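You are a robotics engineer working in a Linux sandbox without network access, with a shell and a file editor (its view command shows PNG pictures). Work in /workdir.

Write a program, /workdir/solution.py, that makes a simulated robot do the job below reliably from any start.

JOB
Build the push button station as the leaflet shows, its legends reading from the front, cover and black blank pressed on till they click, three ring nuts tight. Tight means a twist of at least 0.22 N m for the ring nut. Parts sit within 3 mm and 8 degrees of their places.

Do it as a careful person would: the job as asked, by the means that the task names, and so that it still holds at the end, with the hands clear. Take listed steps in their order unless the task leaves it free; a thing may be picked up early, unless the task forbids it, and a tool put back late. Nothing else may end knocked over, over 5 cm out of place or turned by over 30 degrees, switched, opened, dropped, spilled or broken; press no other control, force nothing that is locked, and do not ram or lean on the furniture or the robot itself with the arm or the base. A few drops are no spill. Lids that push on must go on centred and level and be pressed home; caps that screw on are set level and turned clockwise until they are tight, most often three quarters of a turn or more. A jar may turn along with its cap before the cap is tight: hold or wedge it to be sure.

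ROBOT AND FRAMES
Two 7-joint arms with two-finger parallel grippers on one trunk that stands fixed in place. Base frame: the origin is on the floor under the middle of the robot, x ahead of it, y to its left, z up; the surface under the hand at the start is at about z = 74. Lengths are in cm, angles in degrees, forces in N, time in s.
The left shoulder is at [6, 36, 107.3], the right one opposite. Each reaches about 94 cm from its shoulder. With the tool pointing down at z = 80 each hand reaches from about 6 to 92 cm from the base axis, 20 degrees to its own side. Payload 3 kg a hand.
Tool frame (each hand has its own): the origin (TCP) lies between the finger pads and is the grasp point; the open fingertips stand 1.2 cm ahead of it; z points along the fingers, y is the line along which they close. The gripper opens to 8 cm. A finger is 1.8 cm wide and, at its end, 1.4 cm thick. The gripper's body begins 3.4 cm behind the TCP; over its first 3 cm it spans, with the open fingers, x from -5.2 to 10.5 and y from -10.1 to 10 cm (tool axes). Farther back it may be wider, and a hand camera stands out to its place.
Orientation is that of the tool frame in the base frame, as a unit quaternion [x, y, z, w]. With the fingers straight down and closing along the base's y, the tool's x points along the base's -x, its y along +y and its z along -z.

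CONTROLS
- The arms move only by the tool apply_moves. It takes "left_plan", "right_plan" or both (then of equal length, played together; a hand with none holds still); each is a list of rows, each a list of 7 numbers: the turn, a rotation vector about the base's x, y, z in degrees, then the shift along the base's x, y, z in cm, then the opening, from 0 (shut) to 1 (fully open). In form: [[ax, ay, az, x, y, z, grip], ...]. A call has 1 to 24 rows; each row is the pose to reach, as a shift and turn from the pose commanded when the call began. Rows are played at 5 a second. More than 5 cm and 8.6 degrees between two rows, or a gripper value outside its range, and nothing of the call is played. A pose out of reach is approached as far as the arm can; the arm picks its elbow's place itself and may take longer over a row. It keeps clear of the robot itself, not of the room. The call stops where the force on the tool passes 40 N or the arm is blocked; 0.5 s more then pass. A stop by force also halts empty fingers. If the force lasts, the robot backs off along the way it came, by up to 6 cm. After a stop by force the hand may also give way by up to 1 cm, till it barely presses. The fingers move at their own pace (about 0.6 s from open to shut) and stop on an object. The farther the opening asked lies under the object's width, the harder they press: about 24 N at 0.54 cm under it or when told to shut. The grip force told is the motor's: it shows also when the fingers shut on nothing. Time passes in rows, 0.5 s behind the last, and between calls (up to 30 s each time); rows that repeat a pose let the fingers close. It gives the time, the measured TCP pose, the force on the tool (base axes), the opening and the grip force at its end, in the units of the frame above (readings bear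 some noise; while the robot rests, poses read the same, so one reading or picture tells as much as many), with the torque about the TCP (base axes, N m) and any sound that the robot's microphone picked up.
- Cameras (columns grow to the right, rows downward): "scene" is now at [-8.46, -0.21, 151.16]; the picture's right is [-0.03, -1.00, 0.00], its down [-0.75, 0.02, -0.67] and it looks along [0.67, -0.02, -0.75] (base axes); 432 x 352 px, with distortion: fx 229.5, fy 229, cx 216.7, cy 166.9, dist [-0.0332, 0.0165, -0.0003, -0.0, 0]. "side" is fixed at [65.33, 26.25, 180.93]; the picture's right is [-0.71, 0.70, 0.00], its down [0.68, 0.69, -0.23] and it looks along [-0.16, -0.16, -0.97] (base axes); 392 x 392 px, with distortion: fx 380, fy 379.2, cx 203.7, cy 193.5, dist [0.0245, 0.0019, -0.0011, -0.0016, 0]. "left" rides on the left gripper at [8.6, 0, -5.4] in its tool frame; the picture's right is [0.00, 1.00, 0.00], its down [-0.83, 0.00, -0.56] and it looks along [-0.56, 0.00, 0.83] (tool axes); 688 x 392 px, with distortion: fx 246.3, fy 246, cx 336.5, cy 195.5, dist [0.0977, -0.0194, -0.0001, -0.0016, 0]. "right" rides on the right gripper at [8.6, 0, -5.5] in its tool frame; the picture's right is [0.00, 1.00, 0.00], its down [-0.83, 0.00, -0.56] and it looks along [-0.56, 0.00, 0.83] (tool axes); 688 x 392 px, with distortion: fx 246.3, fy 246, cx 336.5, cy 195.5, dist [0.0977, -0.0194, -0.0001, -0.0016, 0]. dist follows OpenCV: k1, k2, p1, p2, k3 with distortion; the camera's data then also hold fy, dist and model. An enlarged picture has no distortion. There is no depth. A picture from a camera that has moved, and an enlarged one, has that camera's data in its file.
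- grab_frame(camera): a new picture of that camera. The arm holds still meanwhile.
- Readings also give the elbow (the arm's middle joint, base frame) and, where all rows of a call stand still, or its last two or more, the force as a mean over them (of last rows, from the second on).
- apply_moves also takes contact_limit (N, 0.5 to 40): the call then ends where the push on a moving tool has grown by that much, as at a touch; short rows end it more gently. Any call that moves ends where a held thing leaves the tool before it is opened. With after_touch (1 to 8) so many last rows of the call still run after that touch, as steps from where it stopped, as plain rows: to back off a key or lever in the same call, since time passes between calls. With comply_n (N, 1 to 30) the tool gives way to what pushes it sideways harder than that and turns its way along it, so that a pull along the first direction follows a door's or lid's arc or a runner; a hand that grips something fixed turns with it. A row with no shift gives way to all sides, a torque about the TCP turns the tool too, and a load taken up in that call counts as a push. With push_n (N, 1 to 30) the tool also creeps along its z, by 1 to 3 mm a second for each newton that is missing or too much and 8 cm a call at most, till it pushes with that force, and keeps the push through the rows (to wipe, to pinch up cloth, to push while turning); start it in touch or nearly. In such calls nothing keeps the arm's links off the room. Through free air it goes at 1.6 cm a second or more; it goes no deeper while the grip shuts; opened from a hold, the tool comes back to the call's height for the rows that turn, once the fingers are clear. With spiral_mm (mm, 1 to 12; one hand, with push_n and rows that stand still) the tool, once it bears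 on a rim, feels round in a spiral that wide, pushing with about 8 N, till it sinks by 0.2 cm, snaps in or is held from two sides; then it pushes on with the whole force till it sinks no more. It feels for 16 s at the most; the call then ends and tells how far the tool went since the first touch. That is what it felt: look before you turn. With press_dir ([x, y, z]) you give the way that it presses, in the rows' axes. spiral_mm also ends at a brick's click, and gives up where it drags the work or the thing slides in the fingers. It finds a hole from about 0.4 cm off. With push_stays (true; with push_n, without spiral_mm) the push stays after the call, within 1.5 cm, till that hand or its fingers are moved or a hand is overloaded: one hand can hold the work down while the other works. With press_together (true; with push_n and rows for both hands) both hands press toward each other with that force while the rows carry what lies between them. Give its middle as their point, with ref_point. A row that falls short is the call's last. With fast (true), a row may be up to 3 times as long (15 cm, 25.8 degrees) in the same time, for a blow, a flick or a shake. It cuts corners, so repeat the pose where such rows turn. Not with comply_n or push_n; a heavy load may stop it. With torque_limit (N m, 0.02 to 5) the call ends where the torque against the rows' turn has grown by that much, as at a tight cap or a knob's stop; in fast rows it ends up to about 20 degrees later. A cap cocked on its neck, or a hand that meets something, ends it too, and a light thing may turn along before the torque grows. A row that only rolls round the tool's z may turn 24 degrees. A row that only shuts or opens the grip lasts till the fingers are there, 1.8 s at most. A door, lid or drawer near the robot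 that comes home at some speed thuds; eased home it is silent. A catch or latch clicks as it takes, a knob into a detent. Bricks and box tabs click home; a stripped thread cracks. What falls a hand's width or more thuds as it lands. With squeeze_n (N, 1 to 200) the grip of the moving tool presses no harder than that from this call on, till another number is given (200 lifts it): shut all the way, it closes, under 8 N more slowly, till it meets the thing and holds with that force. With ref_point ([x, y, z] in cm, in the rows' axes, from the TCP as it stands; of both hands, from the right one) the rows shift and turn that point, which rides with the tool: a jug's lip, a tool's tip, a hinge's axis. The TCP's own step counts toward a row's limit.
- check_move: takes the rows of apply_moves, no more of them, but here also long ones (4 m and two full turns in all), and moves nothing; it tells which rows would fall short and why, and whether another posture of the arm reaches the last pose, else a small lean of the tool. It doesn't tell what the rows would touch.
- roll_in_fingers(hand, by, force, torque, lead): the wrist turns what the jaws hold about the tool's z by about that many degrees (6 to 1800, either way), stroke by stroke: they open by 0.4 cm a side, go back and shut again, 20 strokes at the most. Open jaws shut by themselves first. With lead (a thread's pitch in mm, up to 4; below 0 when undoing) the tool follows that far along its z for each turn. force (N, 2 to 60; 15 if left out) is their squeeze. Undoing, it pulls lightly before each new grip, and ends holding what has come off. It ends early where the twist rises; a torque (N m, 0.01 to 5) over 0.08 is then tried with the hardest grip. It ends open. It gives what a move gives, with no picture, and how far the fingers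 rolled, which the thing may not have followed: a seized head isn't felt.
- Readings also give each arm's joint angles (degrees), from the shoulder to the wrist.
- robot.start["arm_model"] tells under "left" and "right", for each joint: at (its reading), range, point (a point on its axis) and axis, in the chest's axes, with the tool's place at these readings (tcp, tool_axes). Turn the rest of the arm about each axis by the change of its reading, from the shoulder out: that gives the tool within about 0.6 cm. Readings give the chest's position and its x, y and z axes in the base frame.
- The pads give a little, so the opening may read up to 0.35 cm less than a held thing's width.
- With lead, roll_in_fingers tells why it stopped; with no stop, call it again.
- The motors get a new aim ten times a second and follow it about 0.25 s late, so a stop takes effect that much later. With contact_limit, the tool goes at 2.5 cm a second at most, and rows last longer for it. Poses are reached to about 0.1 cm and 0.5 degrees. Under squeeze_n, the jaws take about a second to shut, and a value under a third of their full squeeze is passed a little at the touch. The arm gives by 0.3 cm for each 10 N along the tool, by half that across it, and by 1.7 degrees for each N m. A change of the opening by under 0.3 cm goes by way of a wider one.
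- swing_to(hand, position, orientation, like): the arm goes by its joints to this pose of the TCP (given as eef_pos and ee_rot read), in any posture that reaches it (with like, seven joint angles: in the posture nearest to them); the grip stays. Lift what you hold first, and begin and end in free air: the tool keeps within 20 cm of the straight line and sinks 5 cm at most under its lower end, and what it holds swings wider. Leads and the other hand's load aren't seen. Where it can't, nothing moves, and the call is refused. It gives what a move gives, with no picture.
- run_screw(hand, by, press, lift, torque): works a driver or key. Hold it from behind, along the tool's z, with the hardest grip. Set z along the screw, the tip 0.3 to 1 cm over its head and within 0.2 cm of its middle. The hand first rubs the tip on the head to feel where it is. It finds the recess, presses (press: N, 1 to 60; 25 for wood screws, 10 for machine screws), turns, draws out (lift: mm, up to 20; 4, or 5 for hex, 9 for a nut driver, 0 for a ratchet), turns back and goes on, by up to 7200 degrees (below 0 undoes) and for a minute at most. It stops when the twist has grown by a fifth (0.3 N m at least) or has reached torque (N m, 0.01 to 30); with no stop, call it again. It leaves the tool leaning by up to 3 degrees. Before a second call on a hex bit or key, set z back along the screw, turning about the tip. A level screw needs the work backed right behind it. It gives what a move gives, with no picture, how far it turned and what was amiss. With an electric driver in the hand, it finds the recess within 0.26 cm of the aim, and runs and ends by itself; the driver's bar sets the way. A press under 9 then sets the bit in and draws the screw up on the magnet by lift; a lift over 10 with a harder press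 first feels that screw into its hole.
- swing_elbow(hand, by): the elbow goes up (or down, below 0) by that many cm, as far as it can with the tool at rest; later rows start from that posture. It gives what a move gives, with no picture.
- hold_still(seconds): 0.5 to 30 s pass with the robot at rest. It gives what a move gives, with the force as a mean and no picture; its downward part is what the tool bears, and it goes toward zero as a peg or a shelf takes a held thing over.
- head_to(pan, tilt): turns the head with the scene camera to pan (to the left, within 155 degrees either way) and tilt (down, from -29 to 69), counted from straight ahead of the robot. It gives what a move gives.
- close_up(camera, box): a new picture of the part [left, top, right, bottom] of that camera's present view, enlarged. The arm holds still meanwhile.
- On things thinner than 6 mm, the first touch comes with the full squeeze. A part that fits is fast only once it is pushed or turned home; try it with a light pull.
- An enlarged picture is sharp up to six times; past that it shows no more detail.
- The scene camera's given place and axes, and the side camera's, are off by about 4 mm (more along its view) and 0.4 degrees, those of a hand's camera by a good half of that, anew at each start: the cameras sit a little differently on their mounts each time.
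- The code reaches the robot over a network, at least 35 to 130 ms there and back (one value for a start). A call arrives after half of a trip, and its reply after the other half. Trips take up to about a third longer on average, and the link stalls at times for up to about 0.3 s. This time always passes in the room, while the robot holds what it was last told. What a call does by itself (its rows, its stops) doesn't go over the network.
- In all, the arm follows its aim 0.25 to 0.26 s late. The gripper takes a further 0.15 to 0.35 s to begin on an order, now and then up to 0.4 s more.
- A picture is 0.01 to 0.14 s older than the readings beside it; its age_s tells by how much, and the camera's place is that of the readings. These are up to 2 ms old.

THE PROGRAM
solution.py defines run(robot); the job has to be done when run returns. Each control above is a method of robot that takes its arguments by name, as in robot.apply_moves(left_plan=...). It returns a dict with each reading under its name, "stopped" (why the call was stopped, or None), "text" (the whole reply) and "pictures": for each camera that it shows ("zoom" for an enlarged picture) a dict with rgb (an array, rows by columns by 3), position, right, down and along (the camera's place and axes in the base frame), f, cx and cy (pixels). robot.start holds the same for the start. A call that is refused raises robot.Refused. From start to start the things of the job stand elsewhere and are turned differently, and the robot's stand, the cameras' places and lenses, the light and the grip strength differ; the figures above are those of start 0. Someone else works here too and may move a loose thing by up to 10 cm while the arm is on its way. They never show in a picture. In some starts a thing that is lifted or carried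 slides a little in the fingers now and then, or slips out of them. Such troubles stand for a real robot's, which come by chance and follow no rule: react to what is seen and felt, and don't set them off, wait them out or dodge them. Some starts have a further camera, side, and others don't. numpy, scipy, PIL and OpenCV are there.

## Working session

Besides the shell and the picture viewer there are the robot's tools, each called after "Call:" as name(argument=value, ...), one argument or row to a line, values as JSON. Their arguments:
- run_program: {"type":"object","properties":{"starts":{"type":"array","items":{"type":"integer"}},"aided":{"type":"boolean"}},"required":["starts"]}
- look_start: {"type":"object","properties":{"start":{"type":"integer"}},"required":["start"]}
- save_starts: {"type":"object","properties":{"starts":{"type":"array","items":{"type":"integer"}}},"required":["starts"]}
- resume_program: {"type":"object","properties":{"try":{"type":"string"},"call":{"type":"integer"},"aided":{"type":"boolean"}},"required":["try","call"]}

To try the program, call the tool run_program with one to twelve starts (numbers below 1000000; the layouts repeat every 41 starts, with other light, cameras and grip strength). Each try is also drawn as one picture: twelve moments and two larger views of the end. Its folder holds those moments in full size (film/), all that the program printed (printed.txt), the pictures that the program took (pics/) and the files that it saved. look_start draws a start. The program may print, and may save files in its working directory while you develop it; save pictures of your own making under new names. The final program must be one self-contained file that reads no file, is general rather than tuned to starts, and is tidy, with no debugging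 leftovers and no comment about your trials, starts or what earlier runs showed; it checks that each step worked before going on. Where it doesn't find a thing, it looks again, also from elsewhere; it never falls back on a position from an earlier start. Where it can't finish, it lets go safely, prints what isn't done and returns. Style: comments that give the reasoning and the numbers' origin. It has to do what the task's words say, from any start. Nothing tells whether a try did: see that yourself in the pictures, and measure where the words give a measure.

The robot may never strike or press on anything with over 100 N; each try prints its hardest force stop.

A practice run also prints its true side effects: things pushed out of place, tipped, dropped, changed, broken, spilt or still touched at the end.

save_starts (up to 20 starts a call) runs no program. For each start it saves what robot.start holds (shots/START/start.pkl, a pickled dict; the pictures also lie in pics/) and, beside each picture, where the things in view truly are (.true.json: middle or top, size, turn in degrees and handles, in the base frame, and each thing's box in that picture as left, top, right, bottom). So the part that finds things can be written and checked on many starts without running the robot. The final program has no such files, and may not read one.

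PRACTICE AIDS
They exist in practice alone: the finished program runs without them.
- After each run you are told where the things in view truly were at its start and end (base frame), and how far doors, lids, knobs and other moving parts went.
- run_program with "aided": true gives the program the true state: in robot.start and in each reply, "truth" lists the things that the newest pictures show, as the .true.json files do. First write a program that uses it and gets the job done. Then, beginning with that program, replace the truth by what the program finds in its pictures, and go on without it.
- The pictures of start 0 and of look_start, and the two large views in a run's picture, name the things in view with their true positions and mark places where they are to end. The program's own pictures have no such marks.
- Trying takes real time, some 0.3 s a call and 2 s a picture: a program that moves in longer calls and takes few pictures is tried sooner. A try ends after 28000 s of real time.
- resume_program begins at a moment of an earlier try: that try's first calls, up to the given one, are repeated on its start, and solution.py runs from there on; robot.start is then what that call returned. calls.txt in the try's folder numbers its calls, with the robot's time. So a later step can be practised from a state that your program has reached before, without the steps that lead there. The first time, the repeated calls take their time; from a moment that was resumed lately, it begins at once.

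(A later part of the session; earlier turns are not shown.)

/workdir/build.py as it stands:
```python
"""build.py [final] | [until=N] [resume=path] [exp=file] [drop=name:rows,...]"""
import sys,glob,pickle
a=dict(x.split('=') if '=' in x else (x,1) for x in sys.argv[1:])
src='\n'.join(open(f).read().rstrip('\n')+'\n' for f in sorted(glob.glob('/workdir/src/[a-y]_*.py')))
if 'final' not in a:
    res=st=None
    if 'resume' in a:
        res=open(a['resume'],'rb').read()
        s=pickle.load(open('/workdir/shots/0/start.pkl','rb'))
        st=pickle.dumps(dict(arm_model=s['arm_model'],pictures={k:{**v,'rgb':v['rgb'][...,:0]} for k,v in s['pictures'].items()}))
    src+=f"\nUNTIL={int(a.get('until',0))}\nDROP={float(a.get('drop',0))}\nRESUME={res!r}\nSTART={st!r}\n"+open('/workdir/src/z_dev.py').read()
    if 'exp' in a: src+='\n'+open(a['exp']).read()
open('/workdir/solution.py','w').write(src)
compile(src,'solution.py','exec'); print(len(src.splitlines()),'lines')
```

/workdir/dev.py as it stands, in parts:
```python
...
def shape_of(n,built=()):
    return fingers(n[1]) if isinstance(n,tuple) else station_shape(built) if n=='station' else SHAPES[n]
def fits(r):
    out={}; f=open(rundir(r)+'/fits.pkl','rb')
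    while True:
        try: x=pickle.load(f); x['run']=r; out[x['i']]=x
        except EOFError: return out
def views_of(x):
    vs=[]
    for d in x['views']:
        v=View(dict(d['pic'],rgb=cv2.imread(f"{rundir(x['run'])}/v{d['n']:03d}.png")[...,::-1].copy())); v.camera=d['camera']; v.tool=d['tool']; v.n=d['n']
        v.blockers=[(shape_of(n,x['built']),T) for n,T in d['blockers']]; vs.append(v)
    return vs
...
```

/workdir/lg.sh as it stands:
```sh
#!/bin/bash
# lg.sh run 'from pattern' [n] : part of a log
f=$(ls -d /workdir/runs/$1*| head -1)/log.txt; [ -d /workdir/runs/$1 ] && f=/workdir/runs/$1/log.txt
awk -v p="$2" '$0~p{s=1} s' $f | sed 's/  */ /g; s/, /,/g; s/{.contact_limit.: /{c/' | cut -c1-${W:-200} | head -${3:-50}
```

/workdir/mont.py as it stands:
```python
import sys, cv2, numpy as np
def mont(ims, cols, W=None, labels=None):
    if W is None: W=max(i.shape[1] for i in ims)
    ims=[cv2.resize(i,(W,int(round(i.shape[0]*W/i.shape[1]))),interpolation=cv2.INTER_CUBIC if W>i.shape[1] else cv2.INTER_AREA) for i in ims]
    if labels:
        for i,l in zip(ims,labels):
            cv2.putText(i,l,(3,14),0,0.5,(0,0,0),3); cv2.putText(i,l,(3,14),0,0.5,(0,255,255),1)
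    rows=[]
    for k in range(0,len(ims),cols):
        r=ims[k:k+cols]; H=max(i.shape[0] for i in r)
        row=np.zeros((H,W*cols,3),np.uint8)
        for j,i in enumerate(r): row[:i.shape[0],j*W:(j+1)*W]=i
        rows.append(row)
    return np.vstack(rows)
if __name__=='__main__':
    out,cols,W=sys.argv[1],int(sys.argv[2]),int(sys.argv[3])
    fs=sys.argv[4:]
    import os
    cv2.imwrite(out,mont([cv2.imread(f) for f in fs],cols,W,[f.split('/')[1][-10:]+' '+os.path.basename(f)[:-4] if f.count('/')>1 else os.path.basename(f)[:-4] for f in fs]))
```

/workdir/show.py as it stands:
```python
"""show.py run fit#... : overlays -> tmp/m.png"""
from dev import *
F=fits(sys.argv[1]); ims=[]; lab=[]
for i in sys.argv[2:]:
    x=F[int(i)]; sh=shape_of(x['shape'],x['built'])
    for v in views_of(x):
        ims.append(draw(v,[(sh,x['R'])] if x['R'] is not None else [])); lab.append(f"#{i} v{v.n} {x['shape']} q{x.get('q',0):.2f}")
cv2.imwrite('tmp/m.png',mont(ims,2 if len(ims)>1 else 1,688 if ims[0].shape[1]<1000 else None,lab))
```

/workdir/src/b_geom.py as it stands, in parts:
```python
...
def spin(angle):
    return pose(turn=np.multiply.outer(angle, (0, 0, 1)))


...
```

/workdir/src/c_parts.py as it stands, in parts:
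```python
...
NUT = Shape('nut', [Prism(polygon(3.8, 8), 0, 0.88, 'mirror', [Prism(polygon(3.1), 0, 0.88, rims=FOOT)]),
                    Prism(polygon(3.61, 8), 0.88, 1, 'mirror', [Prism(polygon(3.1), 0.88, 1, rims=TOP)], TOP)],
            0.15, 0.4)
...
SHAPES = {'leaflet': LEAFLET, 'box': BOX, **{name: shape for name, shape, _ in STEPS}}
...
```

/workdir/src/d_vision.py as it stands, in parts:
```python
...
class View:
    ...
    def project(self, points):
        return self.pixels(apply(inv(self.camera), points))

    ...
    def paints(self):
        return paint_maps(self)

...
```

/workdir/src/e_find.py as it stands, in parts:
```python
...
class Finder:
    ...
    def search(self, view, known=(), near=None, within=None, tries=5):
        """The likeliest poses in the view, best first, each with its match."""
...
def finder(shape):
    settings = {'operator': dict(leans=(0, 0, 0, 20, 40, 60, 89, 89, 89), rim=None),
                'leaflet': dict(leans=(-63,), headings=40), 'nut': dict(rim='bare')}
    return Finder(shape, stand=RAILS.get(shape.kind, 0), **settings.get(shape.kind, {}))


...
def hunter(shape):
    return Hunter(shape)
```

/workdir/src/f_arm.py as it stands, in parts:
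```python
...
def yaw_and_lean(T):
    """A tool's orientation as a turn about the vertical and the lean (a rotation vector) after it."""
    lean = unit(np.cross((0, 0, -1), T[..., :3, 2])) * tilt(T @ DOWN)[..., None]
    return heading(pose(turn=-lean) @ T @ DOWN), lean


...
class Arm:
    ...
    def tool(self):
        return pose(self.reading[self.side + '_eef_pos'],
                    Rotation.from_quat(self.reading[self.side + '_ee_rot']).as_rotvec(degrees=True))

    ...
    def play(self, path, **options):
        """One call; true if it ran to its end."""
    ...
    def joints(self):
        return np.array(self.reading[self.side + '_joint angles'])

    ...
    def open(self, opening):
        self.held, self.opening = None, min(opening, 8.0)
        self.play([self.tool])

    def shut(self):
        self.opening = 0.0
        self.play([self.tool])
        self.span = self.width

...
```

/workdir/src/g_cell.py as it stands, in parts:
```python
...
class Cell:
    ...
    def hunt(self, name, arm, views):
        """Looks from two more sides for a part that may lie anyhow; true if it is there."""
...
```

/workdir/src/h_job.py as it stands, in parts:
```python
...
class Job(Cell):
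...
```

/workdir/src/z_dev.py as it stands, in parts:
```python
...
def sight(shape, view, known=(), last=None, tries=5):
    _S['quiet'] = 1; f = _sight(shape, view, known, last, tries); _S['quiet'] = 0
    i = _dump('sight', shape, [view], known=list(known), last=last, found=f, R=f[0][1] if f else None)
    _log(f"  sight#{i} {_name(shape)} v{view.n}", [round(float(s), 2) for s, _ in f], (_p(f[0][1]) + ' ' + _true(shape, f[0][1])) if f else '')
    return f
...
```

```bash
cd /workdir; W=250 ./lg.sh 026_start5 'FASTEN white nut' 14; W=250 ./lg.sh 026_start4 'FIT red nut' 130 | grep -vE 'travel|settle|check' | head -80
```

```text
[234 379s] FASTEN white nut right (wall 419)
[235 381s] fasten.press r 6 {'push_n': 4,'press_dir': [0,0,-1]} [52.62 11.77 81.78] y134.8 l1.1 F [-0.1,-0.7,2.8] Tz -0.04 w 3.75 
[236 424s] roll 720 [52.51,11.81,81.55] {'stopped': None,'t': 424.0,'fingers rolled': 720.0,'strokes': 5} w 5.75
[237 468s] roll 720 [52.62,11.78,81.44] {'stopped': 'the twist at the wrist rose to the torque asked for','t': 468.5,'fingers rolled': 342.0,'strokes': 4} w 5.79
[238 470s] let_go.open r 1 [52.62 11.78 81.44] y31.0 l0.9 F [0.2,-0.4,0.5] Tz -0.02 w 5.9 
[239 471s] fasten.let_go r 5 [52.57 11.76 84.94] y31.0 l0.9 F [0.3,0.2,-0.5] Tz 0.04 w 5.9 
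[240 473s] let_go.move r 4 [52.64 11.85 87.98] y31.0 l0.9 F [-0.2,0.6,-0.1] Tz 0.0 w 5.9 
[240 473s] SITS white nut right (wall 521)
[241 473s] picture v44 tool differs [ 0. -0.01 0.04] 0.14
[241 473s] fit#108 see_station station v[44] q0.64 d[0.03 0.02 0.01] r[ 0. -0. 0.25] -> [53.03 1.95 74.91] h-0.0 t0.0 err [ 0.03 -0.05 0.01] true y-90.0 t0
[241 473s] fit#109 best_fit white nut v[44] q0.52 d[0.02 0.01 0.04] r[ -0.2 0.35 -11.33] -> [52.65 11.74 80.09] h-11.6 t0.4 err [ 0.05 -0.06 -0.01] true y-57.0 t0
[241 473s] fit#110 wide white nut v[44] q0.55 d[-0.11 -0.04 0.16] r[-1.16 4.03 -9.73] -> [52.48 11.69 80.21] h-10.0 t4.2 err [-0.08 -0.11 0.11] true y-57.0 t0
[241 473s] FIT green nut (wall 522)
[241 473s] LOCATE green nut (wall 522)
[273 618s] FIT red nut (wall 708)
[273 618s] LOCATE red nut (wall 708)
[278 630s] picture v49 tool differs [0. 0.02 0.04] 0.08
[278 630s] sight#121 white nut v49 [0.2,0.18,0.09,0.06] [63.64 20.14 74.99] h119.6 t0.0 err [11.04 8.44 -5.01] true y-15.0 t0
[278 630s] HUNT red nut left (wall 716)
[278 630s] sight#122 white nut v49 [0.2,0.18,0.09,0.06] [63.64 20.14 74.99] h119.6 t0.0 err [11.04 8.44 -5.01] true y-15.0 t0
[281 634s] picture v50 tool differs [0.04 0.08 0.03] 0.07
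[285 641s] picture v51 tool differs [-0.08 0.01 0.03] 0.08
[285 641s] fit#123 see_station station v[49] q0.61 d[-0.07 0.08 0.08] r[ 0. 0. -0.25] -> [52.88 2.01 74.98] h-0.2 t0.0 err [-0.11 0.01 0.08] true y-90.0 t0
[285 641s] fit#124 see_station station v[50] q0.67 d[-0.01 0.09 -0. ] r[-0. -0. 0.15] -> [52.87 2.1 74.9 ] h-0.0 t0.0 err [-0.13 0.1 -0. ] true y-90.0 t0
[285 641s] fit#125 see_station station v[51] q0.72 d[-0.05 -0.17 0. ] r[-0. -0. -0.06] -> [52.83 1.93 74.9 ] h-0.1 t0.0 err [-0.17 -0.07 0. ] true y-90.0 t0
[285 641s] hunt#126 white nut v[49,50,51] [0.43,0.36,0.35,0.33,0.32,0.32,0.3,0.27] [75.58 20.71 75.15] h6.8 t85.8 err [23.04 8.51 -5.31] true y-15.0 t0
[285 641s] CHOOSE red nut left (wall 741)
[285 641s] MAKE_ROOM red nut (wall 743)
[285 641s] DRAG red nut (wall 743)
[285 641s] TOUCH red nut (wall 743)
[288 667s] touch.feel l 6 {c3} [75.26 20.13 80.36] y14.7 l20.0 F [-0.3,0.1,-0.4] Tz 0.0 w 0.53 STOP row 5 (left hand): contact 
[293 672s] touch.feel l 11 {c3} [75.26 20.17 79.22] y15.0 l19.9 F [0.6,0.2,0.2] Tz 0.0 w 0.54 STOP row 3 (left hand): contact 
[294 675s] make_room.drag l 16 {'push_n': 4,'press_dir': [0,0,-1]} [73.75 26.02 77.2 ] y14.9 l19.8 F [-0.3,0.9,0.3] Tz -0.01 w 0.54 
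[295 677s] drag.move l 5 [73.81 26. 81.27] y15.0 l19.9 F [0.9,-0.7,0.1] Tz -0.02 w 0.54 
[295 677s] LOCATE red nut (wall 762)
[298 680s] picture v52 tool differs [-0.02 0.01 0.03] 0.08
[298 680s] sight#127 white nut v52 [0.3,0.0] [63.14 19.97 75.22] h-104.2 t0.0 err [10.54 8.27 -4.78] true y-15.0 t0
[298 680s] CHOOSE red nut left (wall 765)
[299 680s] plan left pick [63.14 19.97 76.6 ] y-104.2 l0.0 w 3.8 place ('[52.42 -1.33 81.43] y-0.1 l0.0',0) FINAL
[299 680s] GRIP red nut (wall 766)
[301 685s] picture v53 tool differs [-0.06 0.04 0.01] 0.04
[301 685s] fit#128 grip white nut v[53] q0.24 d[ 0. -0.01 0.2 ] r[-1.31 0.25 -1.31] -> [63.14 19.94 75.43] h-105.5 t1.3 err [10.54 8.25 -4.57] true y-15.0 t0
[301 685s] fit#129 best_fit white nut v[52,53] q0.25 d[ 0.07 -0.15 -0. ] r[-0. 0. 0.47] -> [63.22 19.82 74.9 ] h-103.7 t0.0 err [10.62 8.12 -5.1 ] true y-15.0 t0
[301 685s] fit#130 wide white nut v[52,53] q0.28 d[-0.03 0.11 0.27] r[-4.61 -2. -1.07] -> [63.13 20.04 75.49] h-105.3 t5.0 err [10.51 8.38 -4.51] true y-15.0 t0
[302 686s] grip.move l 2 [63. 20.51 80.37] y-105.5 l5.1 F [-0.2,1.0,0.1] Tz 0.01 w 5.06 
[303 688s] grip.feel l 9 {c4} [63.06 20.1 76.9 ] y-105.5 l5.2 F [-0.1,-0.8,0.6] Tz 0.0 w 5.06 
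[304 690s] take.shut l 1 [63.08 20.17 76.89] y-105.2 l5.1 F [0.5,-0.6,0.0] Tz -0.01 w 3.62 
[304 690s] INSERT red nut (wall 771)
[305 691s] lift.feel l 5 {c8} [63.08 20.17 79.38] y-105.2 l5.1 F [-0.3,1.2,0.8] Tz -0.02 w 3.62 
[307 697s] carry.move l 20 [52.39 -1.28 86.78] y-0.0 l0.3 F [0.7,-0.7,0.1] Tz 0.04 w 3.62 
[308 697s] picture v54 tool differs [0.03 0.01 0.01] 0.11
[308 697s] fit#131 best_fit white nut v[54] q0.19 d[-0.23 -0.01 -0. ] r[ 0.04 -0.01 0.1 ] -> [52.67 -1.28 85.39] h-0.1 t0.0 err [ 0.06 -6.48 5.29] true y-150.0 t0
[308 697s] fit#132 wide white nut v[54] q0.23 d[ 0.06 0.04 -0.71] r[0.98 3.55 0.18] -> [52.35 -1.23 85.8 ] h-0.2 t3.7 err [-0.22 -6.43 5.7 ] true y-150.0 t0
[308 697s] SETBACK Setback the red nut is not to be made out in the fingers
[308 697s] FREE_HANDS (wall 778)
[308 697s] PUT_DOWN left (wall 778)
[310 699s] lift.feel l 5 {c8} [52.37 -1.36 89.2 ] y-0.0 l0.2 F [0.2,-0.8,0.3] Tz 0.0 w 3.61 
[312 704s] carry.move l 17 [43.46 20.51 78.87] y-0.0 l0.3 F [-0.2,-0.5,-0.4] Tz 0.0 w 3.61 
[313 706s] put_down.feel l 16 {c3} [43.53 20.53 76.97] y-0.0 l0.3 F [-0.5,0.0,-0.1] Tz -0.03 w 3.61 STOP row 10 (left hand): contact 
[314 707s] let_go.open l 1 [43.52 20.52 76.97] y-0.0 l0.3 F [0.2,-0.3,0.2] Tz -0.01 w 4.9 
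[315 709s] put_down.let_go l 5 [43.45 20.52 80.4 ] y-0.0 l0.3 F [0.5,0.2,0.5] Tz -0.01 w 4.9 
[316 710s] let_go.move l 4 [43.5 20.58 83.46] y-0.0 l0.3 F [0.7,0.7,-0.4] Tz 0.0 w 4.9 
[317 713s] persist.free_hands l 6 {c15} [43.44 20.54 89.41] y-0.0 l0.3 F [-0.2,0.0,0.2] Tz 0.01 w 4.9 
[317 713s] FIT red nut (wall 791)
[317 713s] LOCATE red nut (wall 791)
[320 715s] picture v55 tool differs [-0.03 0.01 0.02] 0.06
[320 715s] HUNT red nut left (wall 793)
[320 715s] sight#133 white nut v55 [0.21,0.17,0.09,0.06] [52.69 15.82 74.86] h-16.2 t0.1 err [ 0.09 4.12 -5.24] true y-15.0 t0
[323 719s] picture v56 tool differs [0.05 0.08 0.01] 0.04
[327 726s] picture v57 tool differs [-0.11 0.01 0.02] 0.09
[327 726s] fit#134 see_station station v[55] q0.69 d[ 0.2 -0.04 0.02] r[ 0. -0. -0.1] -> [53.03 1.9 74.92] h-0.2 t0.0 err [ 0.03 -0.1 0.02] true y-90.0 t0
[327 726s] fit#135 see_station station v[56] q0.68 d[-0.06 0.15 0.02] r[ 0. -0. 0.02] -> [52.96 2.05 74.92] h-0.2 t0.0 err [-0.03 0.05 0.02] true y-90.0 t0
[327 726s] fit#136 see_station station v[57] q0.63 d[-0.08 -0.22 0.02] r[ 0. 0. -0.05] -> [52.89 1.83 74.92] h-0.2 t0.0 err [-0.11 -0.17 0.02] true y-90.0 t0
[327 726s] hunt#137 white nut v[55,56,57] [0.36,0.33,0.3,0.29,0.27,0.27,0.27,0.14] [43.5 20.55 75.59] h-107.3 t6.5 err [-9.08 8.91 -4.51] true y-15.0 t0
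[327 726s] CHOOSE red nut left (wall 822)
[328 726s] plan left pick [43.55 20.7 76.96] y-62.3 l6.5 w 3.8 place ('[52.47 -1.43 81.43] y-0.2 l0.0',0) FINAL
[328 726s] GRIP red nut (wall 830)
[330 749s] picture v58 tool differs [-0.05 -0.03 0.04] 0.07
[330 749s] fit#138 grip white nut v[58] q0.23 d[-0.01 -0.15 -0.06] r[ 2.15 -3.27 -0.65] -> [43.52 20.42 75.53] h-108.2 t4.3 err [-9.09 8.75 -4.57] true y-15.0 t0
[330 749s] fit#139 best_fit white nut v[55,56,57,58] q0.36 d[-0. -0.03 0.04] r[0.84 0.68 0.26] -> [43.49 20.53 75.63] h-106.9 t6.0 err [-9.09 8.88 -4.47] true y-15.0 t0
[330 749s] fit#140 wide white nut v[55,56,57,58] q0.36 d[-0.02 -0.01 0.03] r[-0.46 -0.88 0.03] -> [43.49 20.54 75.62] h-107.4 t6.8 err [-9.1 8.89 -4.48] true y-15.0 t0
[331 751s] grip.move l 2 [43.76 20.95 80.46] y-62.0 l6.2 F [-0.3,-0.5,0.0] Tz 0.03 w 4.9 
[332 753s] grip.feel l 9 {c4} [43.52 20.71 77.07] y-62.0 l5.8 F [0.0,0.3,-0.3] Tz -0.01 w 4.9 
[333 754s] take.shut l 1 [43.51 20.7 77.05] y-62.0 l5.8 F [0.5,-0.3,-0.8] Tz -0.03 w 3.59 
[333 754s] INSERT red nut (wall 836)
[334 756s] lift.feel l 5 {c8} [43.52 20.67 79.58] y-62.0 l5.8 F [-0.5,-0.1,-0.3] Tz -0.04 w 3.59 
[336 761s] carry.move l 19 [52.49 -1.39 86.79] y-0.0 l0.1 F [0.8,0.8,0.4] Tz -0.02 w 3.59 
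[337 761s] picture v59 tool differs [0.02 0.01 0.01] 0.06
[337 761s] fit#141 best_fit white nut v[59] q0.20 d[-0.25 -0.01 -0.01] r[-0.04 -0.03 -0.01] -> [52.82 -1.39 85.39] h-45.0 t0.3 err [ 0.21 -6.59 5.29] true y-150.0 t0
[337 761s] fit#142 wide white nut v[59] q0.22 d[-0.5 -0. -0.07] r[-0.42 -5.68 -0.14] -> [53.12 -1.38 85.15] h-45.0 t5.9 err [ 0.47 -6.58 5.05] true y-150.0 t0
[337 761s] SETBACK Setback the red nut is not to be made out in the fingers
[337 761s] FREE_HANDS (wall 843)
[337 761s] PUT_DOWN left (wall 843)
[339 763s] lift.feel l 5 {c8} [52.5 -1.43 89.23] y0.0 l0.1 F [-0.8,1.1,0.0] Tz -0.03 w 3.59 
```

```bash
cd /workdir; cat tmp/e1.py | head -20; ls runs/026_start11/state*; cat > tmp/mem.py <<'E'
import resource
from dev import *
def m(s): print(s, resource.getrusage(0).ru_maxrss//1024,'MB',flush=True)
m('import')
v=views_of(fits('026_start8')[1])[0]; known=[]
for n in sorted(SHAPES,key=lambda n:-SHAPES[n].radius):
    finder(SHAPES[n]); m('finder '+n)
    f=sight(SHAPES[n],v,known,tries=7); known.append((SHAPES[n],f[0][1])); m(f'{n} {f[0][0]:.2f} {f[0][1][:3,3]}')
E
./py tmp/mem.py
```

```text
def _run(robot):
    robot.start['pictures'] = _pk.loads(START)['pictures']
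    s=[]; arm=Arm(robot,'left',s); T0=arm.tool
    def say(w): print(w, arm.tool[:3,3], arm.reading['left_wrist_force'], s[:]); s.clear()
    def tap():
        arm.open(4.6); say('open'); arm.move(raised(T0,3),step=.7); say('up'); arm.shut(); arm.feel(raised(T0,.3),.2,3); say('touch')
        for f in (6,12,20,30):
            arm.press(f,8); say(f'press {f}')
        arm.move(raised(T0,3),step=.7); say('up')
    tap()
    arm.open(4.6); arm.move(T0,step=.7); arm.settle(T0); arm.shut(); say('grip')
    for k in range(8):
        arm.play([raised(arm.tool,.06)]*3); say('pull')
        if arm.tool[2,3]>T0[2,3]+.35: break
    tap()
runs/026_start11/state114.pkl
runs/026_start11/state144.pkl
runs/026_start11/state169.pkl
runs/026_start11/state193.pkl
runs/026_start11/state220.pkl
runs/026_start11/state250.pkl
runs/026_start11/state273.pkl
runs/026_start11/state303.pkl
runs/026_start11/state324.pkl
runs/026_start11/state331.pkl
runs/026_start11/state35.pkl
runs/026_start11/state370.pkl
runs/026_start11/state437.pkl
runs/026_start11/state481.pkl
runs/026_start11/state490.pkl
runs/026_start11/state499.pkl
runs/026_start11/state508.pkl
runs/026_start11/state61.pkl
runs/026_start11/state87.pkl
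import 82 MB
finder leaflet 202 MB
leaflet 0.70 [88.128 -1.83  88.13 ] 526 MB
finder box 526 MB
box 0.68 [53.111 -8.02  74.95 ] 526 MB
finder cover 526 MB
cover 0.77 [66.173 -7.775 75.433] 526 MB
finder white operator 526 MB
white operator 0.71 [35.965 -9.984 73.924] 526 MB
finder green operator 526 MB
green operator 0.64 [69.791 32.138 74.012] 526 MB
finder red operator 526 MB
red operator 0.65 [43.716  7.975 74.945] 526 MB
finder white plate 526 MB
white plate 0.82 [ 44.242 -33.346  75.742] 526 MB
finder green plate 526 MB
green plate 0.62 [ 44.094 -40.273  75.957] 526 MB
finder red plate 526 MB
red plate 0.64 [ 44.233 -26.205  75.734] 526 MB
finder white nut 526 MB
white nut 0.61 [ 55.126 -27.687  74.857] 526 MB
finder green nut 526 MB
green nut 0.56 [ 55.023 -40.108  74.975] 526 MB
finder red nut 526 MB
red nut 0.55 [ 59.305 -33.139  74.958] 526 MB
finder blank 526 MB
blank 0.74 [65.149 12.081 74.94 ] 526 MB
```

```bash
cd /workdir; ./py show.py 026_start11 114 159; cp tmp/m.png tmp/m1.png; ./py show.py 026_start4 126 137
```

```text
(no output)
```

View /workdir/tmp/m1.png

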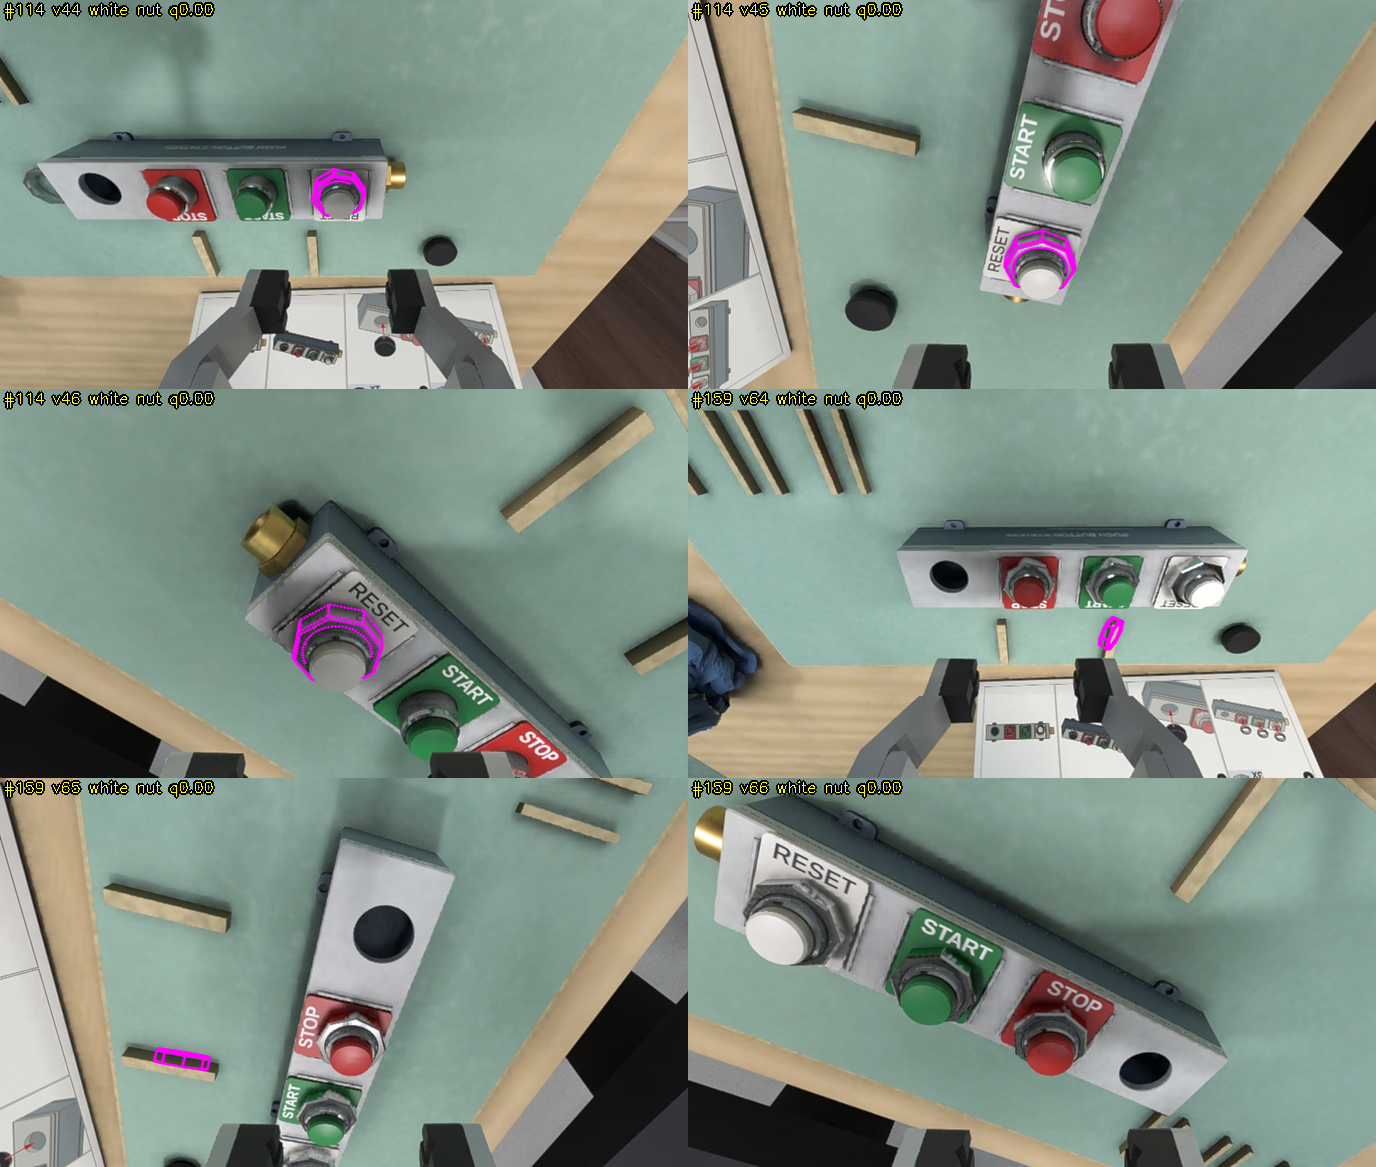

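View /workdir/tmp/m.png

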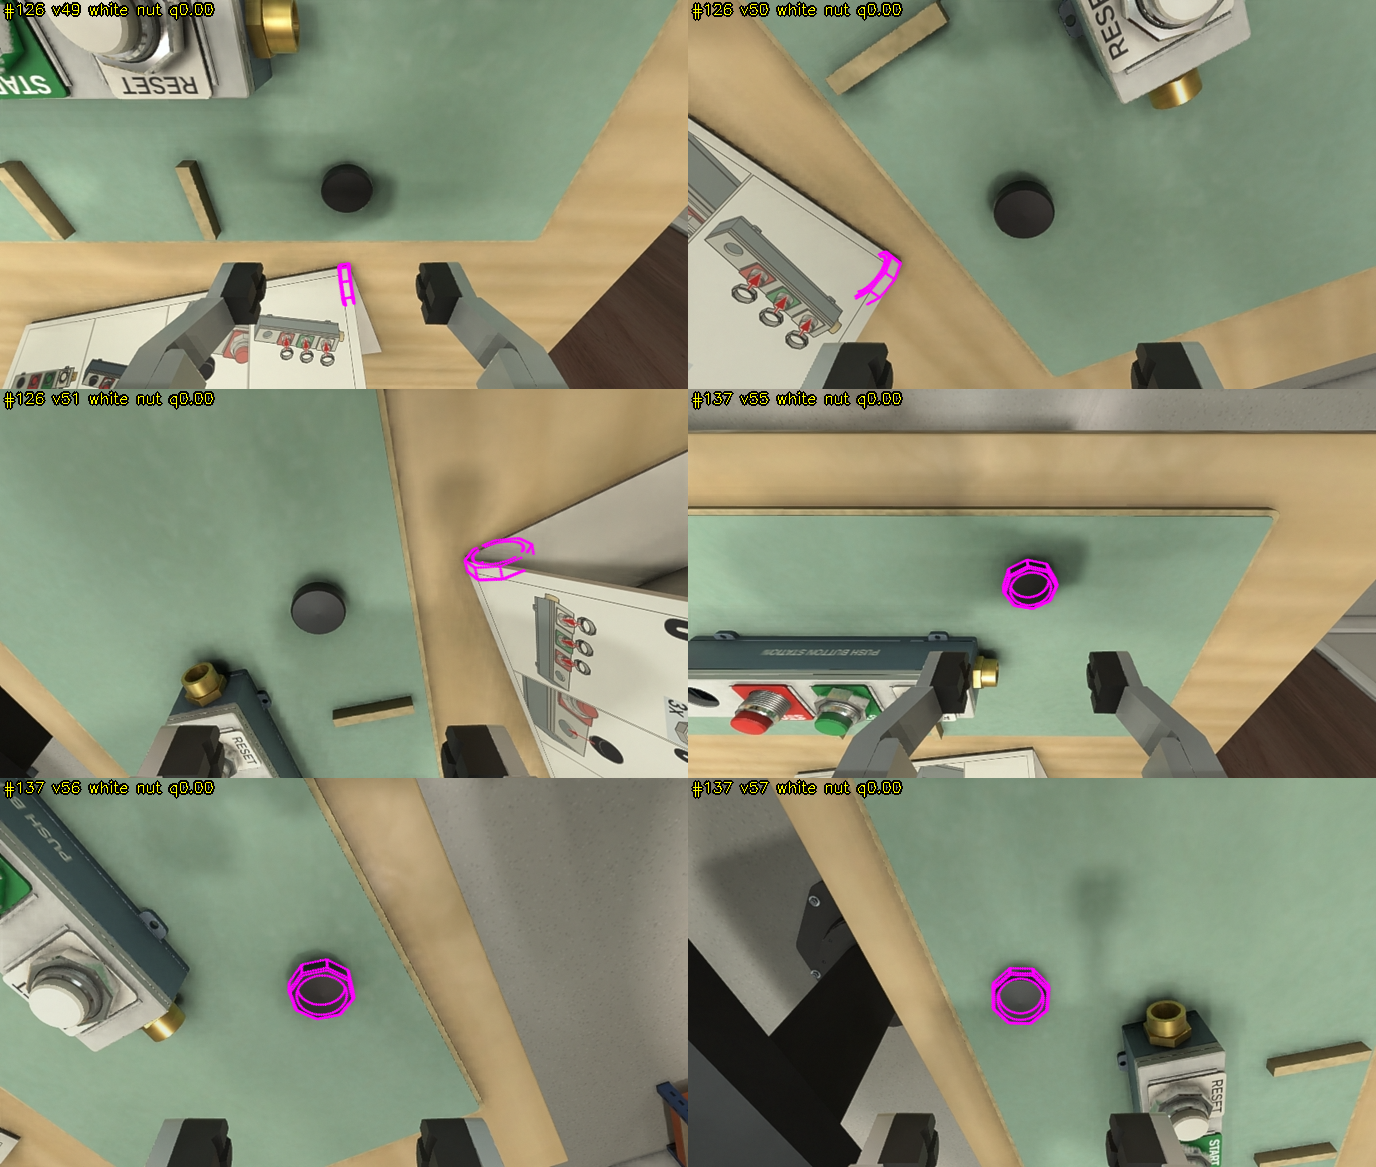

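```bash
cd /workdir; grep -n roll_in runs/026_start11/calls.txt | head -3; cat > tmp/e2.py <<'E'
def _run(robot):
    job=Job(robot); arm=job.arms[1]
    def say(w):
        r=arm.reading; print(w, arm.tool[:3,3], 'yaw %.1f'%yaw_and_lean(arm.tool)[0], 'F',r['right_wrist_force'],'Tz',r['right_ft_torque'][2],'w',arm.width,'g',r['right_finger_force'],'J7',arm.joints[6],r['t'],r['stopped'],r.get('heard'),r.get('fingers rolled'),r.get('strokes'))
    def true():
        r=robot.grab_frame(camera='right'); print('   true',[(t['centre'],t['yaw']) for t in r['truth'] if 'nut' in t['name'] and t['centre'][2]>79])
    say('start')
    for k in range(3):
        arm.reading=robot.roll_in_fingers(hand='right',by=720,force=15,lead=1.5); say('roll'); true()
        if arm.reading['stopped']: break
    arm.opening=arm.width
    for k in range(2):
        arm.play([arm.tool@spin(-a) for a in (15,30,45,45)]); say('back')
        arm.shut(); say('shut'); true()
        for j in range(14):
            arm.play([arm.tool@spin(1.5)]*2); say('turn')
            if abs(arm.twist)>.42: break
        true(); arm.open(5.2); say('open'); true()
    arm.play([arm.tool@spin(-a) for a in (15,30,45,55,55)]); say('back')
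    arm.shut(); say('shut'); true()
    arm.play([arm.tool@spin(a) for a in np.arange(1,25)],torque_limit=.3); say('limit'); arm.play([arm.tool]*3); say('hold'); true()
    arm.open(5.2); say('open'); true()
E
python3 build.py resume=runs/026_start11/state220.pkl exp=tmp/e2.py
```

```text
244:244 453.4 s roll_in_fingers
245:245 492.3 s roll_in_fingers
246:246 495.8 s roll_in_fingers
2008 lines
```

Call:
resume_program(
  try="026_start11",
  call=243,
  aided=true,
)

```text
start 11: the program ran to its end; ended at 438 s after 50 calls; force stops 0; side effects: none; picture: runs/027_start11/film.png
truly, at the start (base frame, cm): white button operator middle [36.8, 16.2, 78.3], turned -47.0 degrees; white legend plate middle [39.0, -33.0, 75.9], turned -90.0 degrees; green button operator middle [37.7, 9.4, 78.3], turned 125.0 degrees; green legend plate middle [39.0, -40.0, 75.9], turned -90.0 degrees; red button operator middle [62.5, 22.7, 78.3], turned 36.0 degrees; red legend plate middle [39.0, -26.0, 75.9], turned -90.0 degrees; station cover middle [59.8, -8.0, 76.5], turned -90.0 degrees; ring nut middle [50.0, -27.5, 75.4], turned -90.0 degrees; ring nut middle [55.0, -33.7, 75.4], turned -90.0 degrees; ring nut middle [50.0, -39.9, 75.4], turned -90.0 degrees; black hole blank middle [58.9, 13.5, 75.7], turned 140.0 degrees; station box middle [48.0, -7.0, 76.8], turned -90.0 degrees; green kit board middle [49.0, -8.0, 75.0], turned -90.0 degrees; leaflet middle [77.4, 2.7, 87.3], turned -87.0 degrees
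truly, at the end (base frame, cm): white button operator middle [47.6, 1.8, 78.9], turned 179.0 degrees; white legend plate middle [48.1, 1.8, 79.9], turned -91.0 degrees; green button operator middle [47.5, -4.7, 78.9], turned 90.0 degrees; green legend plate middle [39.0, -40.0, 75.9], turned -90.0 degrees; red button operator middle [47.6, -11.2, 78.9], turned 1.0 degrees; red legend plate middle [48.2, -11.2, 79.9], turned -91.0 degrees; station cover middle [48.0, -8.0, 79.1], turned -90.0 degrees; ring nut middle [50.0, -27.5, 75.4], turned -90.0 degrees; ring nut middle [55.0, -33.7, 75.4], turned -90.0 degrees; ring nut middle [50.0, -39.9, 75.4], turned -90.0 degrees; black hole blank middle [58.9, 13.5, 75.7], turned 140.0 degrees; station box middle [48.0, -7.0, 76.8], turned -90.0 degrees; green kit board middle [49.0, -8.0, 75.0], turned -90.0 degrees; leaflet middle [77.4, 2.7, 87.3], turned -87.0 degrees
2  1.58 83.64] yaw 114.4 F [0.8, -0.2, 0.1] Tz 0.01 w 5.19 g 0.1 J7 -51.0 410.4 None None None None
shut [47.52  1.6  83.65] yaw 114.4 F [0.3, 0.6, 0.7] Tz 0.02 w 0.0 g 15.6 J7 -50.9 411.9 None None None None
   true []
turn [47.53  1.58 83.66] yaw 113.0 F [-0.4, 0.8, -0.1] Tz 0.0 w 0.0 g 16.1 J7 -49.7 412.9 None None None None
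turn [47.53  1.58 83.66] yaw 111.5 F [-0.4, -0.7, -0.4] Tz -0.02 w 0.0 g 15.4 J7 -48.5 413.9 None None None None
turn [47.43  1.56 83.65] yaw 110.1 F [-0.2, 0.1, -0.1] Tz -0.01 w 0.0 g 15.5 J7 -47.2 414.8 None None None None
turn [47.45  1.54 83.65] yaw 108.3 F [1.1, 0.0, -0.3] Tz -0.01 w 0.0 g 15.3 J7 -45.5 415.8 None None None None
turn [47.55  1.57 83.66] yaw 106.8 F [0.7, -0.9, 0.3] Tz -0.03 w 0.0 g 15.3 J7 -44.4 416.8 None None None None
turn [47.55  1.57 83.69] yaw 105.5 F [0.3, -0.4, 0.7] Tz -0.01 w 0.0 g 15.5 J7 -42.9 417.7 None None None None
turn [47.53  1.6  83.67] yaw 103.9 F [0.1, 0.0, 0.8] Tz -0.01 w 0.0 g 15.3 J7 -41.4 418.7 None None None None
turn [47.53  1.6  83.66] yaw 102.5 F [0.1, 0.2, 0.1] Tz -0.03 w 0.0 g 15.3 J7 -40.4 419.6 None None None None
turn [47.54  1.58 83.67] yaw 100.7 F [0.0, 0.2, 0.4] Tz -0.02 w 0.0 g 15.6 J7 -38.9 420.6 None None None None
turn [47.54  1.58 83.67] yaw 99.7 F [0.2, 0.1, -0.5] Tz 0.02 w 0.0 g 15.6 J7 -38.1 421.5 None None None None
turn [47.53  1.59 83.67] yaw 97.7 F [1.0, 0.9, -0.3] Tz -0.02 w 0.0 g 15.9 J7 -35.9 422.5 None None None None
turn [47.53  1.59 83.67] yaw 96.2 F [-0.2, -0.9, -0.8] Tz -0.01 w 0.0 g 15.9 J7 -34.7 423.4 None None None None
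turn [47.54  1.6  83.65] yaw 95.0 F [-0.4, -0.4, 2.8] Tz 0.03 w 0.0 g 15.6 J7 -33.6 424.6 None None None None
turn [47.55  1.6  83.65] yaw 93.5 F [0.4, 0.5, -0.1] Tz 0.01 w 0.0 g 15.8 J7 -32.4 425.6 None None None None
   true []
open [47.5   1.52 83.57] yaw 93.4 F [-0.5, 0.1, -1.9] Tz 0.0 w 5.23 g 0.1 J7 -32.4 427.0 None None None None
   true []
back [47.57  1.58 83.67] yaw 148.3 F [-0.5, 0.2, 0.5] Tz 0.0 w 5.23 g 0.0 J7 -81.9 428.6 None None None None
shut [47.56  1.58 83.68] yaw 148.3 F [-0.5, -1.0, 0.0] Tz -0.01 w 0.0 g 16.8 J7 -81.9 430.0 None None None None
   true []
limit [47.52  1.56 83.67] yaw 124.6 F [0.6, 1.0, 0.4] Tz 0.02 w 0.0 g 16.5 J7 -60.6 435.4 None None None None
hold [47.53  1.56 83.67] yaw 124.6 F [-0.5, 0.6, 0.8] Tz -0.03 w 0.0 g 15.7 J7 -60.7 436.6 None None None None
   true []
open [47.52  1.56 83.67] yaw 124.3 F [0.6, -0.7, 0.4] Tz 0.01 w 5.24 g 0.0 J7 -60.3 437.9 None None None None
   true []
t 437.9 wall 66
```

```bash
cd /workdir; head -12 runs/027_start11/printed.txt | cut -c1-220; tail -3 runs/027_start11/calls.txt; head -3 runs/027_start11/calls.txt
```

```text
start [47.58  1.64 83.64] yaw 45.5 F [-0.2, -0.4, 4.3] Tz -0.02 w 0.0 g 16.4 J7 11.3 389.9 None None None None
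roll [47.53  1.61 83.65] yaw 45.5 F [-0.9, 0.1, 0.4] Tz -0.01 w 0.0 g 16.4 J7 11.3 391.9 the jaws are shut, and hold nothing None 0.0 0
   true []
back [47.52  1.49 83.68] yaw 90.5 F [0.1, 0.1, 0.1] Tz -0.02 w 0.0 g 16.8 J7 -29.6 393.3 None None None None
shut [47.52  1.51 83.67] yaw 90.3 F [-0.2, 0.6, -0.5] Tz -0.01 w 0.0 g 16.5 J7 -29.4 394.1 None None None None
   true []
turn [47.53  1.52 83.65] yaw 88.9 F [0.2, -0.6, 1.3] Tz 0.0 w 0.0 g 16.3 J7 -28.3 395.1 None None None None
turn [47.52  1.51 83.66] yaw 87.4 F [-1.1, 0.4, 0.2] Tz -0.02 w 0.0 g 16.4 J7 -27.1 396.1 None None None None
turn [47.53  1.52 83.66] yaw 86.0 F [-0.8, 0.8, 0.1] Tz 0.01 w 0.0 g 16.4 J7 -25.8 397.0 None None None None
turn [47.5   1.51 83.67] yaw 84.2 F [-0.2, -0.3, 0.1] Tz 0.02 w 0.0 g 16.2 J7 -24.1 398.0 None None None None
turn [47.49  1.51 83.66] yaw 83.0 F [-0.1, 0.2, -0.2] Tz -0.01 w 0.0 g 16.6 J7 -23.1 398.9 None None None None
turn [47.5   1.51 83.67] yaw 81.6 F [-0.7, 0.4, 0.6] Tz 0.04 w 0.0 g 16.5 J7 -21.9 399.9 None None None None
291 436.6 s grab_frame
292 437.9 s apply_moves
293 438.0 s grab_frame
1 3.8 s apply_moves
2 8.2 s apply_moves
3 9.3 s head_to
```

```bash
cd /workdir; cat > tmp/mem.py <<'E'
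import tracemalloc,resource
from dev import *
tracemalloc.start()
def m(s): c,p=tracemalloc.get_traced_memory(); print(s,c>>20,p>>20, resource.getrusage(0).ru_maxrss//1024,flush=True); tracemalloc.reset_peak()
v=views_of(fits('026_start8')[1])[0]; known=[]; m('view'); print(v.rgb.shape)
v.paints; m('paints'); v.bench; m('bench'); print({k:str(a.dtype) for k,a in v.paints.items()})
for n in ('leaflet','box','white operator'):
    finder(SHAPES[n]); m('finder '+n)
    f=sight(SHAPES[n],v,known,tries=7); known.append((SHAPES[n],f[0][1])); m(n)
F=fits('026_start11'); x=F[114]; vs=views_of(x)
for u in vs: u.hand=[b for b in u.blockers if b[0].kind=='hand']
hunter(NUT).hunt(vs,[(shape_of(n,x['built']),T) for n,T in x['known']],x['point'],x['levels'].astype(float),[]); m('hunt')
E
./py tmp/mem.py
```

```text
view 29 52 138
(1285, 1591, 3)
paints 130 303 420
bench 138 351 537
{'board': 'float32', 'wood': 'float32', 'red': 'float32', 'green': 'float32', 'gold': 'float32', 'blue': 'float32', 'white': 'float32', 'black': 'float32', 'metal': 'float32', 'ground': 'float32', 'mirror': 'float32', 'print': 'float32', 'bare': 'float32'}
finder leaflet 142 215 537
leaflet 142 248 537
finder box 144 191 537
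box 144 228 537
finder white operator 145 235 537
white operator 145 227 537
hunt 205 521 678
```

```bash
cd /workdir; grep sight# runs/026_start4/log.txt | head -13 | cut -c1-170; for d in runs/026_start*; do grep -E 'sight#1[0-3] ' $d/log.txt | sed -E 's/.*sight#[0-9]+ (white )?([a-z]+) v4 (\[[^]]*\]).*/\2\3/' | tr '\n' ' '; echo; done; cat > tmp/c.py <<'E'
from dev import *
v=views_of(fits('026_start4')[1])[0]
uv=v.project([(55,-22,75)])[0].astype(int); im=v.rgb[uv[1]-130:uv[1]+130,uv[0]-200:uv[0]+200,::-1]; m=v.paints['mirror'][uv[1]-130:uv[1]+130,uv[0]-200:uv[0]+200]
cv2.imwrite('tmp/m.png',cv2.resize(np.hstack([im,np.dstack([m*255]*3).astype(np.uint8)]),None,fx=1.6,fy=1.6))
E
./py tmp/c.py
```

```text
[8 10s]   sight#1 leaflet v4 [0.75, 0.75, 0.17] [86.94  2.44 87.23] h15.7 t62.2 
[8 10s]   sight#2 box v4 [0.63] [53.4   2.03 74.95] h0.1 t0.0 
[8 10s]   sight#3 cover v4 [0.76] [65.56  2.11 75.46] h0.3 t0.3 err [ 0.76  0.11 -0.07] true y-90.0 t0
[8 10s]   sight#4 white operator v4 [0.68, 0.14] [42.44 25.79 74.83] h163.0 t1.7 err [ 0.45  0.14 -0.07] true y163.0 t0
[8 10s]   sight#5 green operator v4 [0.66] [39.99 34.27 74.01] h-122.2 t0.6 err [ 0.95  0.56 -0.89] true y-31.0 t0
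[8 10s]   sight#6 red operator v4 [0.65] [57.02 25.53 74.91] h150.9 t2.0 err [0.5  0.19 0.01] true y151.0 t0
[8 10s]   sight#7 white plate v4 [0.82] [ 44.6  -23.09  75.7 ] h0.2 t0.1 err [ 0.6  -0.09 -0.06] true y-90.0 t0
[8 10s]   sight#8 green plate v4 [0.61] [ 44.65 -30.11  75.68] h0.2 t0.4 err [ 0.65 -0.11 -0.08] true y-90.0 t0
[8 10s]   sight#9 red plate v4 [0.64] [ 44.57 -16.01  75.7 ] h-0.1 t0.2 err [ 0.57 -0.01 -0.06] true y-90.0 t0
[8 10s]   sight#10 white nut v4 [0.55, 0.55, 0.52, 0.32] [ 60.43 -23.6   74.96] h45.0 t0.2 err [0.43 0.09 0.06] true y-90.0 t0
[8 10s]   sight#11 white nut v4 [0.55, 0.31, 0.07] [ 55.47 -29.84  74.9 ] h-44.3 t0.3 err [ 0.47  0.05 -0.  ] true y-90.0 t0
[8 10s]   sight#12 white nut v4 [0.31, 0.07] [65.03 20.66 74.21] h-74.5 t0.2 err [11.23 36.56 -0.69] true y14.0 t0
[8 10s]   sight#13 blank v4 [0.15, 0.12, 0.08] [29.87 23.25 73.79] h-24.3 t0.2 err [-33.32   3.15  -1.05] true y-4.0 t0
nut[0.57, 0.51, 0.27, 0.18] nut[0.58, 0.53, 0.27, 0.17] nut[0.52, 0.29, 0.27, 0.11] blank[0.71, 0.11, 0.11, 0.1] 
nut[0.55, 0.55, 0.5, 0.29] nut[0.55, 0.51, 0.26] nut[0.51, 0.32, 0.26] blank[0.71, 0.13, 0.12, 0.1, 0.1] 
nut[0.61, 0.57, 0.56, 0.28] nut[0.57, 0.55, 0.29] nut[0.56, 0.29] blank[0.75] 
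nut[0.6, 0.6, 0.56, 0.31] nut[0.6, 0.55, 0.32] nut[0.56, 0.32, 0.15] blank[0.73, 0.15] 
nut[0.63, 0.57, 0.56, 0.35] nut[0.57, 0.56, 0.34] nut[0.56, 0.34, 0.34] blank[0.73] 
nut[0.6, 0.57, 0.46, 0.33] nut[0.57, 0.47, 0.31, 0.26] nut[0.48, 0.32, 0.25] blank[0.73] 
nut[0.54, 0.53, 0.51] nut[0.52, 0.51] nut[0.51, 0.31] blank[0.71] 
nut[0.55, 0.55, 0.52, 0.32] nut[0.55, 0.31, 0.07] nut[0.31, 0.07] blank[0.15, 0.12, 0.08] 
nut[0.53, 0.53, 0.52, 0.28] nut[0.53, 0.52, 0.28, 0.13] nut[0.52, 0.28, 0.11] blank[0.72] 
nut[0.6, 0.57, 0.33] nut[0.57, 0.5, 0.33] nut[0.5, 0.33] blank[0.76, 0.12] 

nut[0.58, 0.55, 0.55, 0.36] nut[0.56, 0.55, 0.36] nut[0.55, 0.36] blank[0.72] 
```

View /workdir/tmp/m.png

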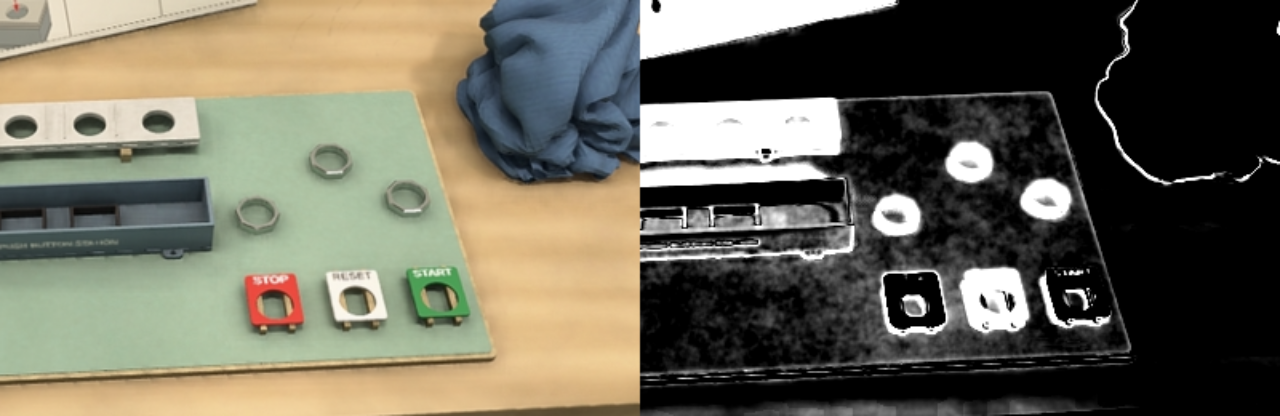

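```bash
cd /workdir; cat > tmp/c.py <<'E'
from dev import *
F=fits('026_start4'); v=views_of(F[1])[0]
for i in (10,11,12):
    x=F[i]; known=[(shape_of(n),T) for n,T in x['known']]
    for tries in (7,14):
        c=finder(NUT).search(v,known,None,14,tries)
        print(i,tries,[(round(m,2),*np.round(T[:2,3]).astype(int).tolist()) for m,T in c])
E
./py tmp/c.py | sed 's/np.float64//g'
```

```text
10 7 [((0.91), 60, -24), ((0.9), 60, -24), ((0.9), 55, -30), ((0.89), 54, -16), ((0.89), 55, -30), ((0.69), 66, 21), ((0.44), 42, -13)]
10 14 [((0.91), 60, -24), ((0.9), 60, -24), ((0.9), 55, -30), ((0.89), 54, -16), ((0.89), 55, -30), ((0.69), 66, 21), ((0.69), 66, 21), ((0.64), 43, -22), ((0.44), 42, -13), ((0.43), 49, -14), ((0.32), 52, 22), ((0.3), 42, 21), ((0.21), 52, 26), ((0.21), 49, 18)]
11 7 [((0.9), 55, -30), ((0.89), 55, -30), ((0.69), 66, 21), ((0.68), 66, 21), ((0.64), 57, -17), ((0.47), 43, -12), ((0.21), 49, 18)]
11 14 [((0.9), 55, -30), ((0.89), 55, -30), ((0.69), 66, 21), ((0.68), 66, 21), ((0.64), 43, -22), ((0.64), 57, -17), ((0.47), 43, -12), ((0.44), 50, -14), ((0.37), 53, 22), ((0.37), 67, -26), ((0.21), 49, 18), ((0.2), 42, -1), ((0.15), 43, 19), ((0.05), 55, -40)]
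12 7 [((0.69), 66, 21), ((0.68), 66, 21), ((0.64), 57, -17), ((0.44), 42, -13), ((0.32), 52, 23), ((0.25), 50, 20), ((0.11), 42, 19)]
12 14 [((0.69), 66, 21), ((0.68), 66, 21), ((0.64), 43, -22), ((0.64), 57, -17), ((0.63), 62, -8), ((0.63), 62, 12), ((0.57), 43, -29), ((0.44), 42, -13), ((0.43), 49, -14), ((0.37), 67, -26), ((0.32), 52, 23), ((0.25), 50, 20), ((0.21), 52, 26), ((0.11), 42, 19)]
```

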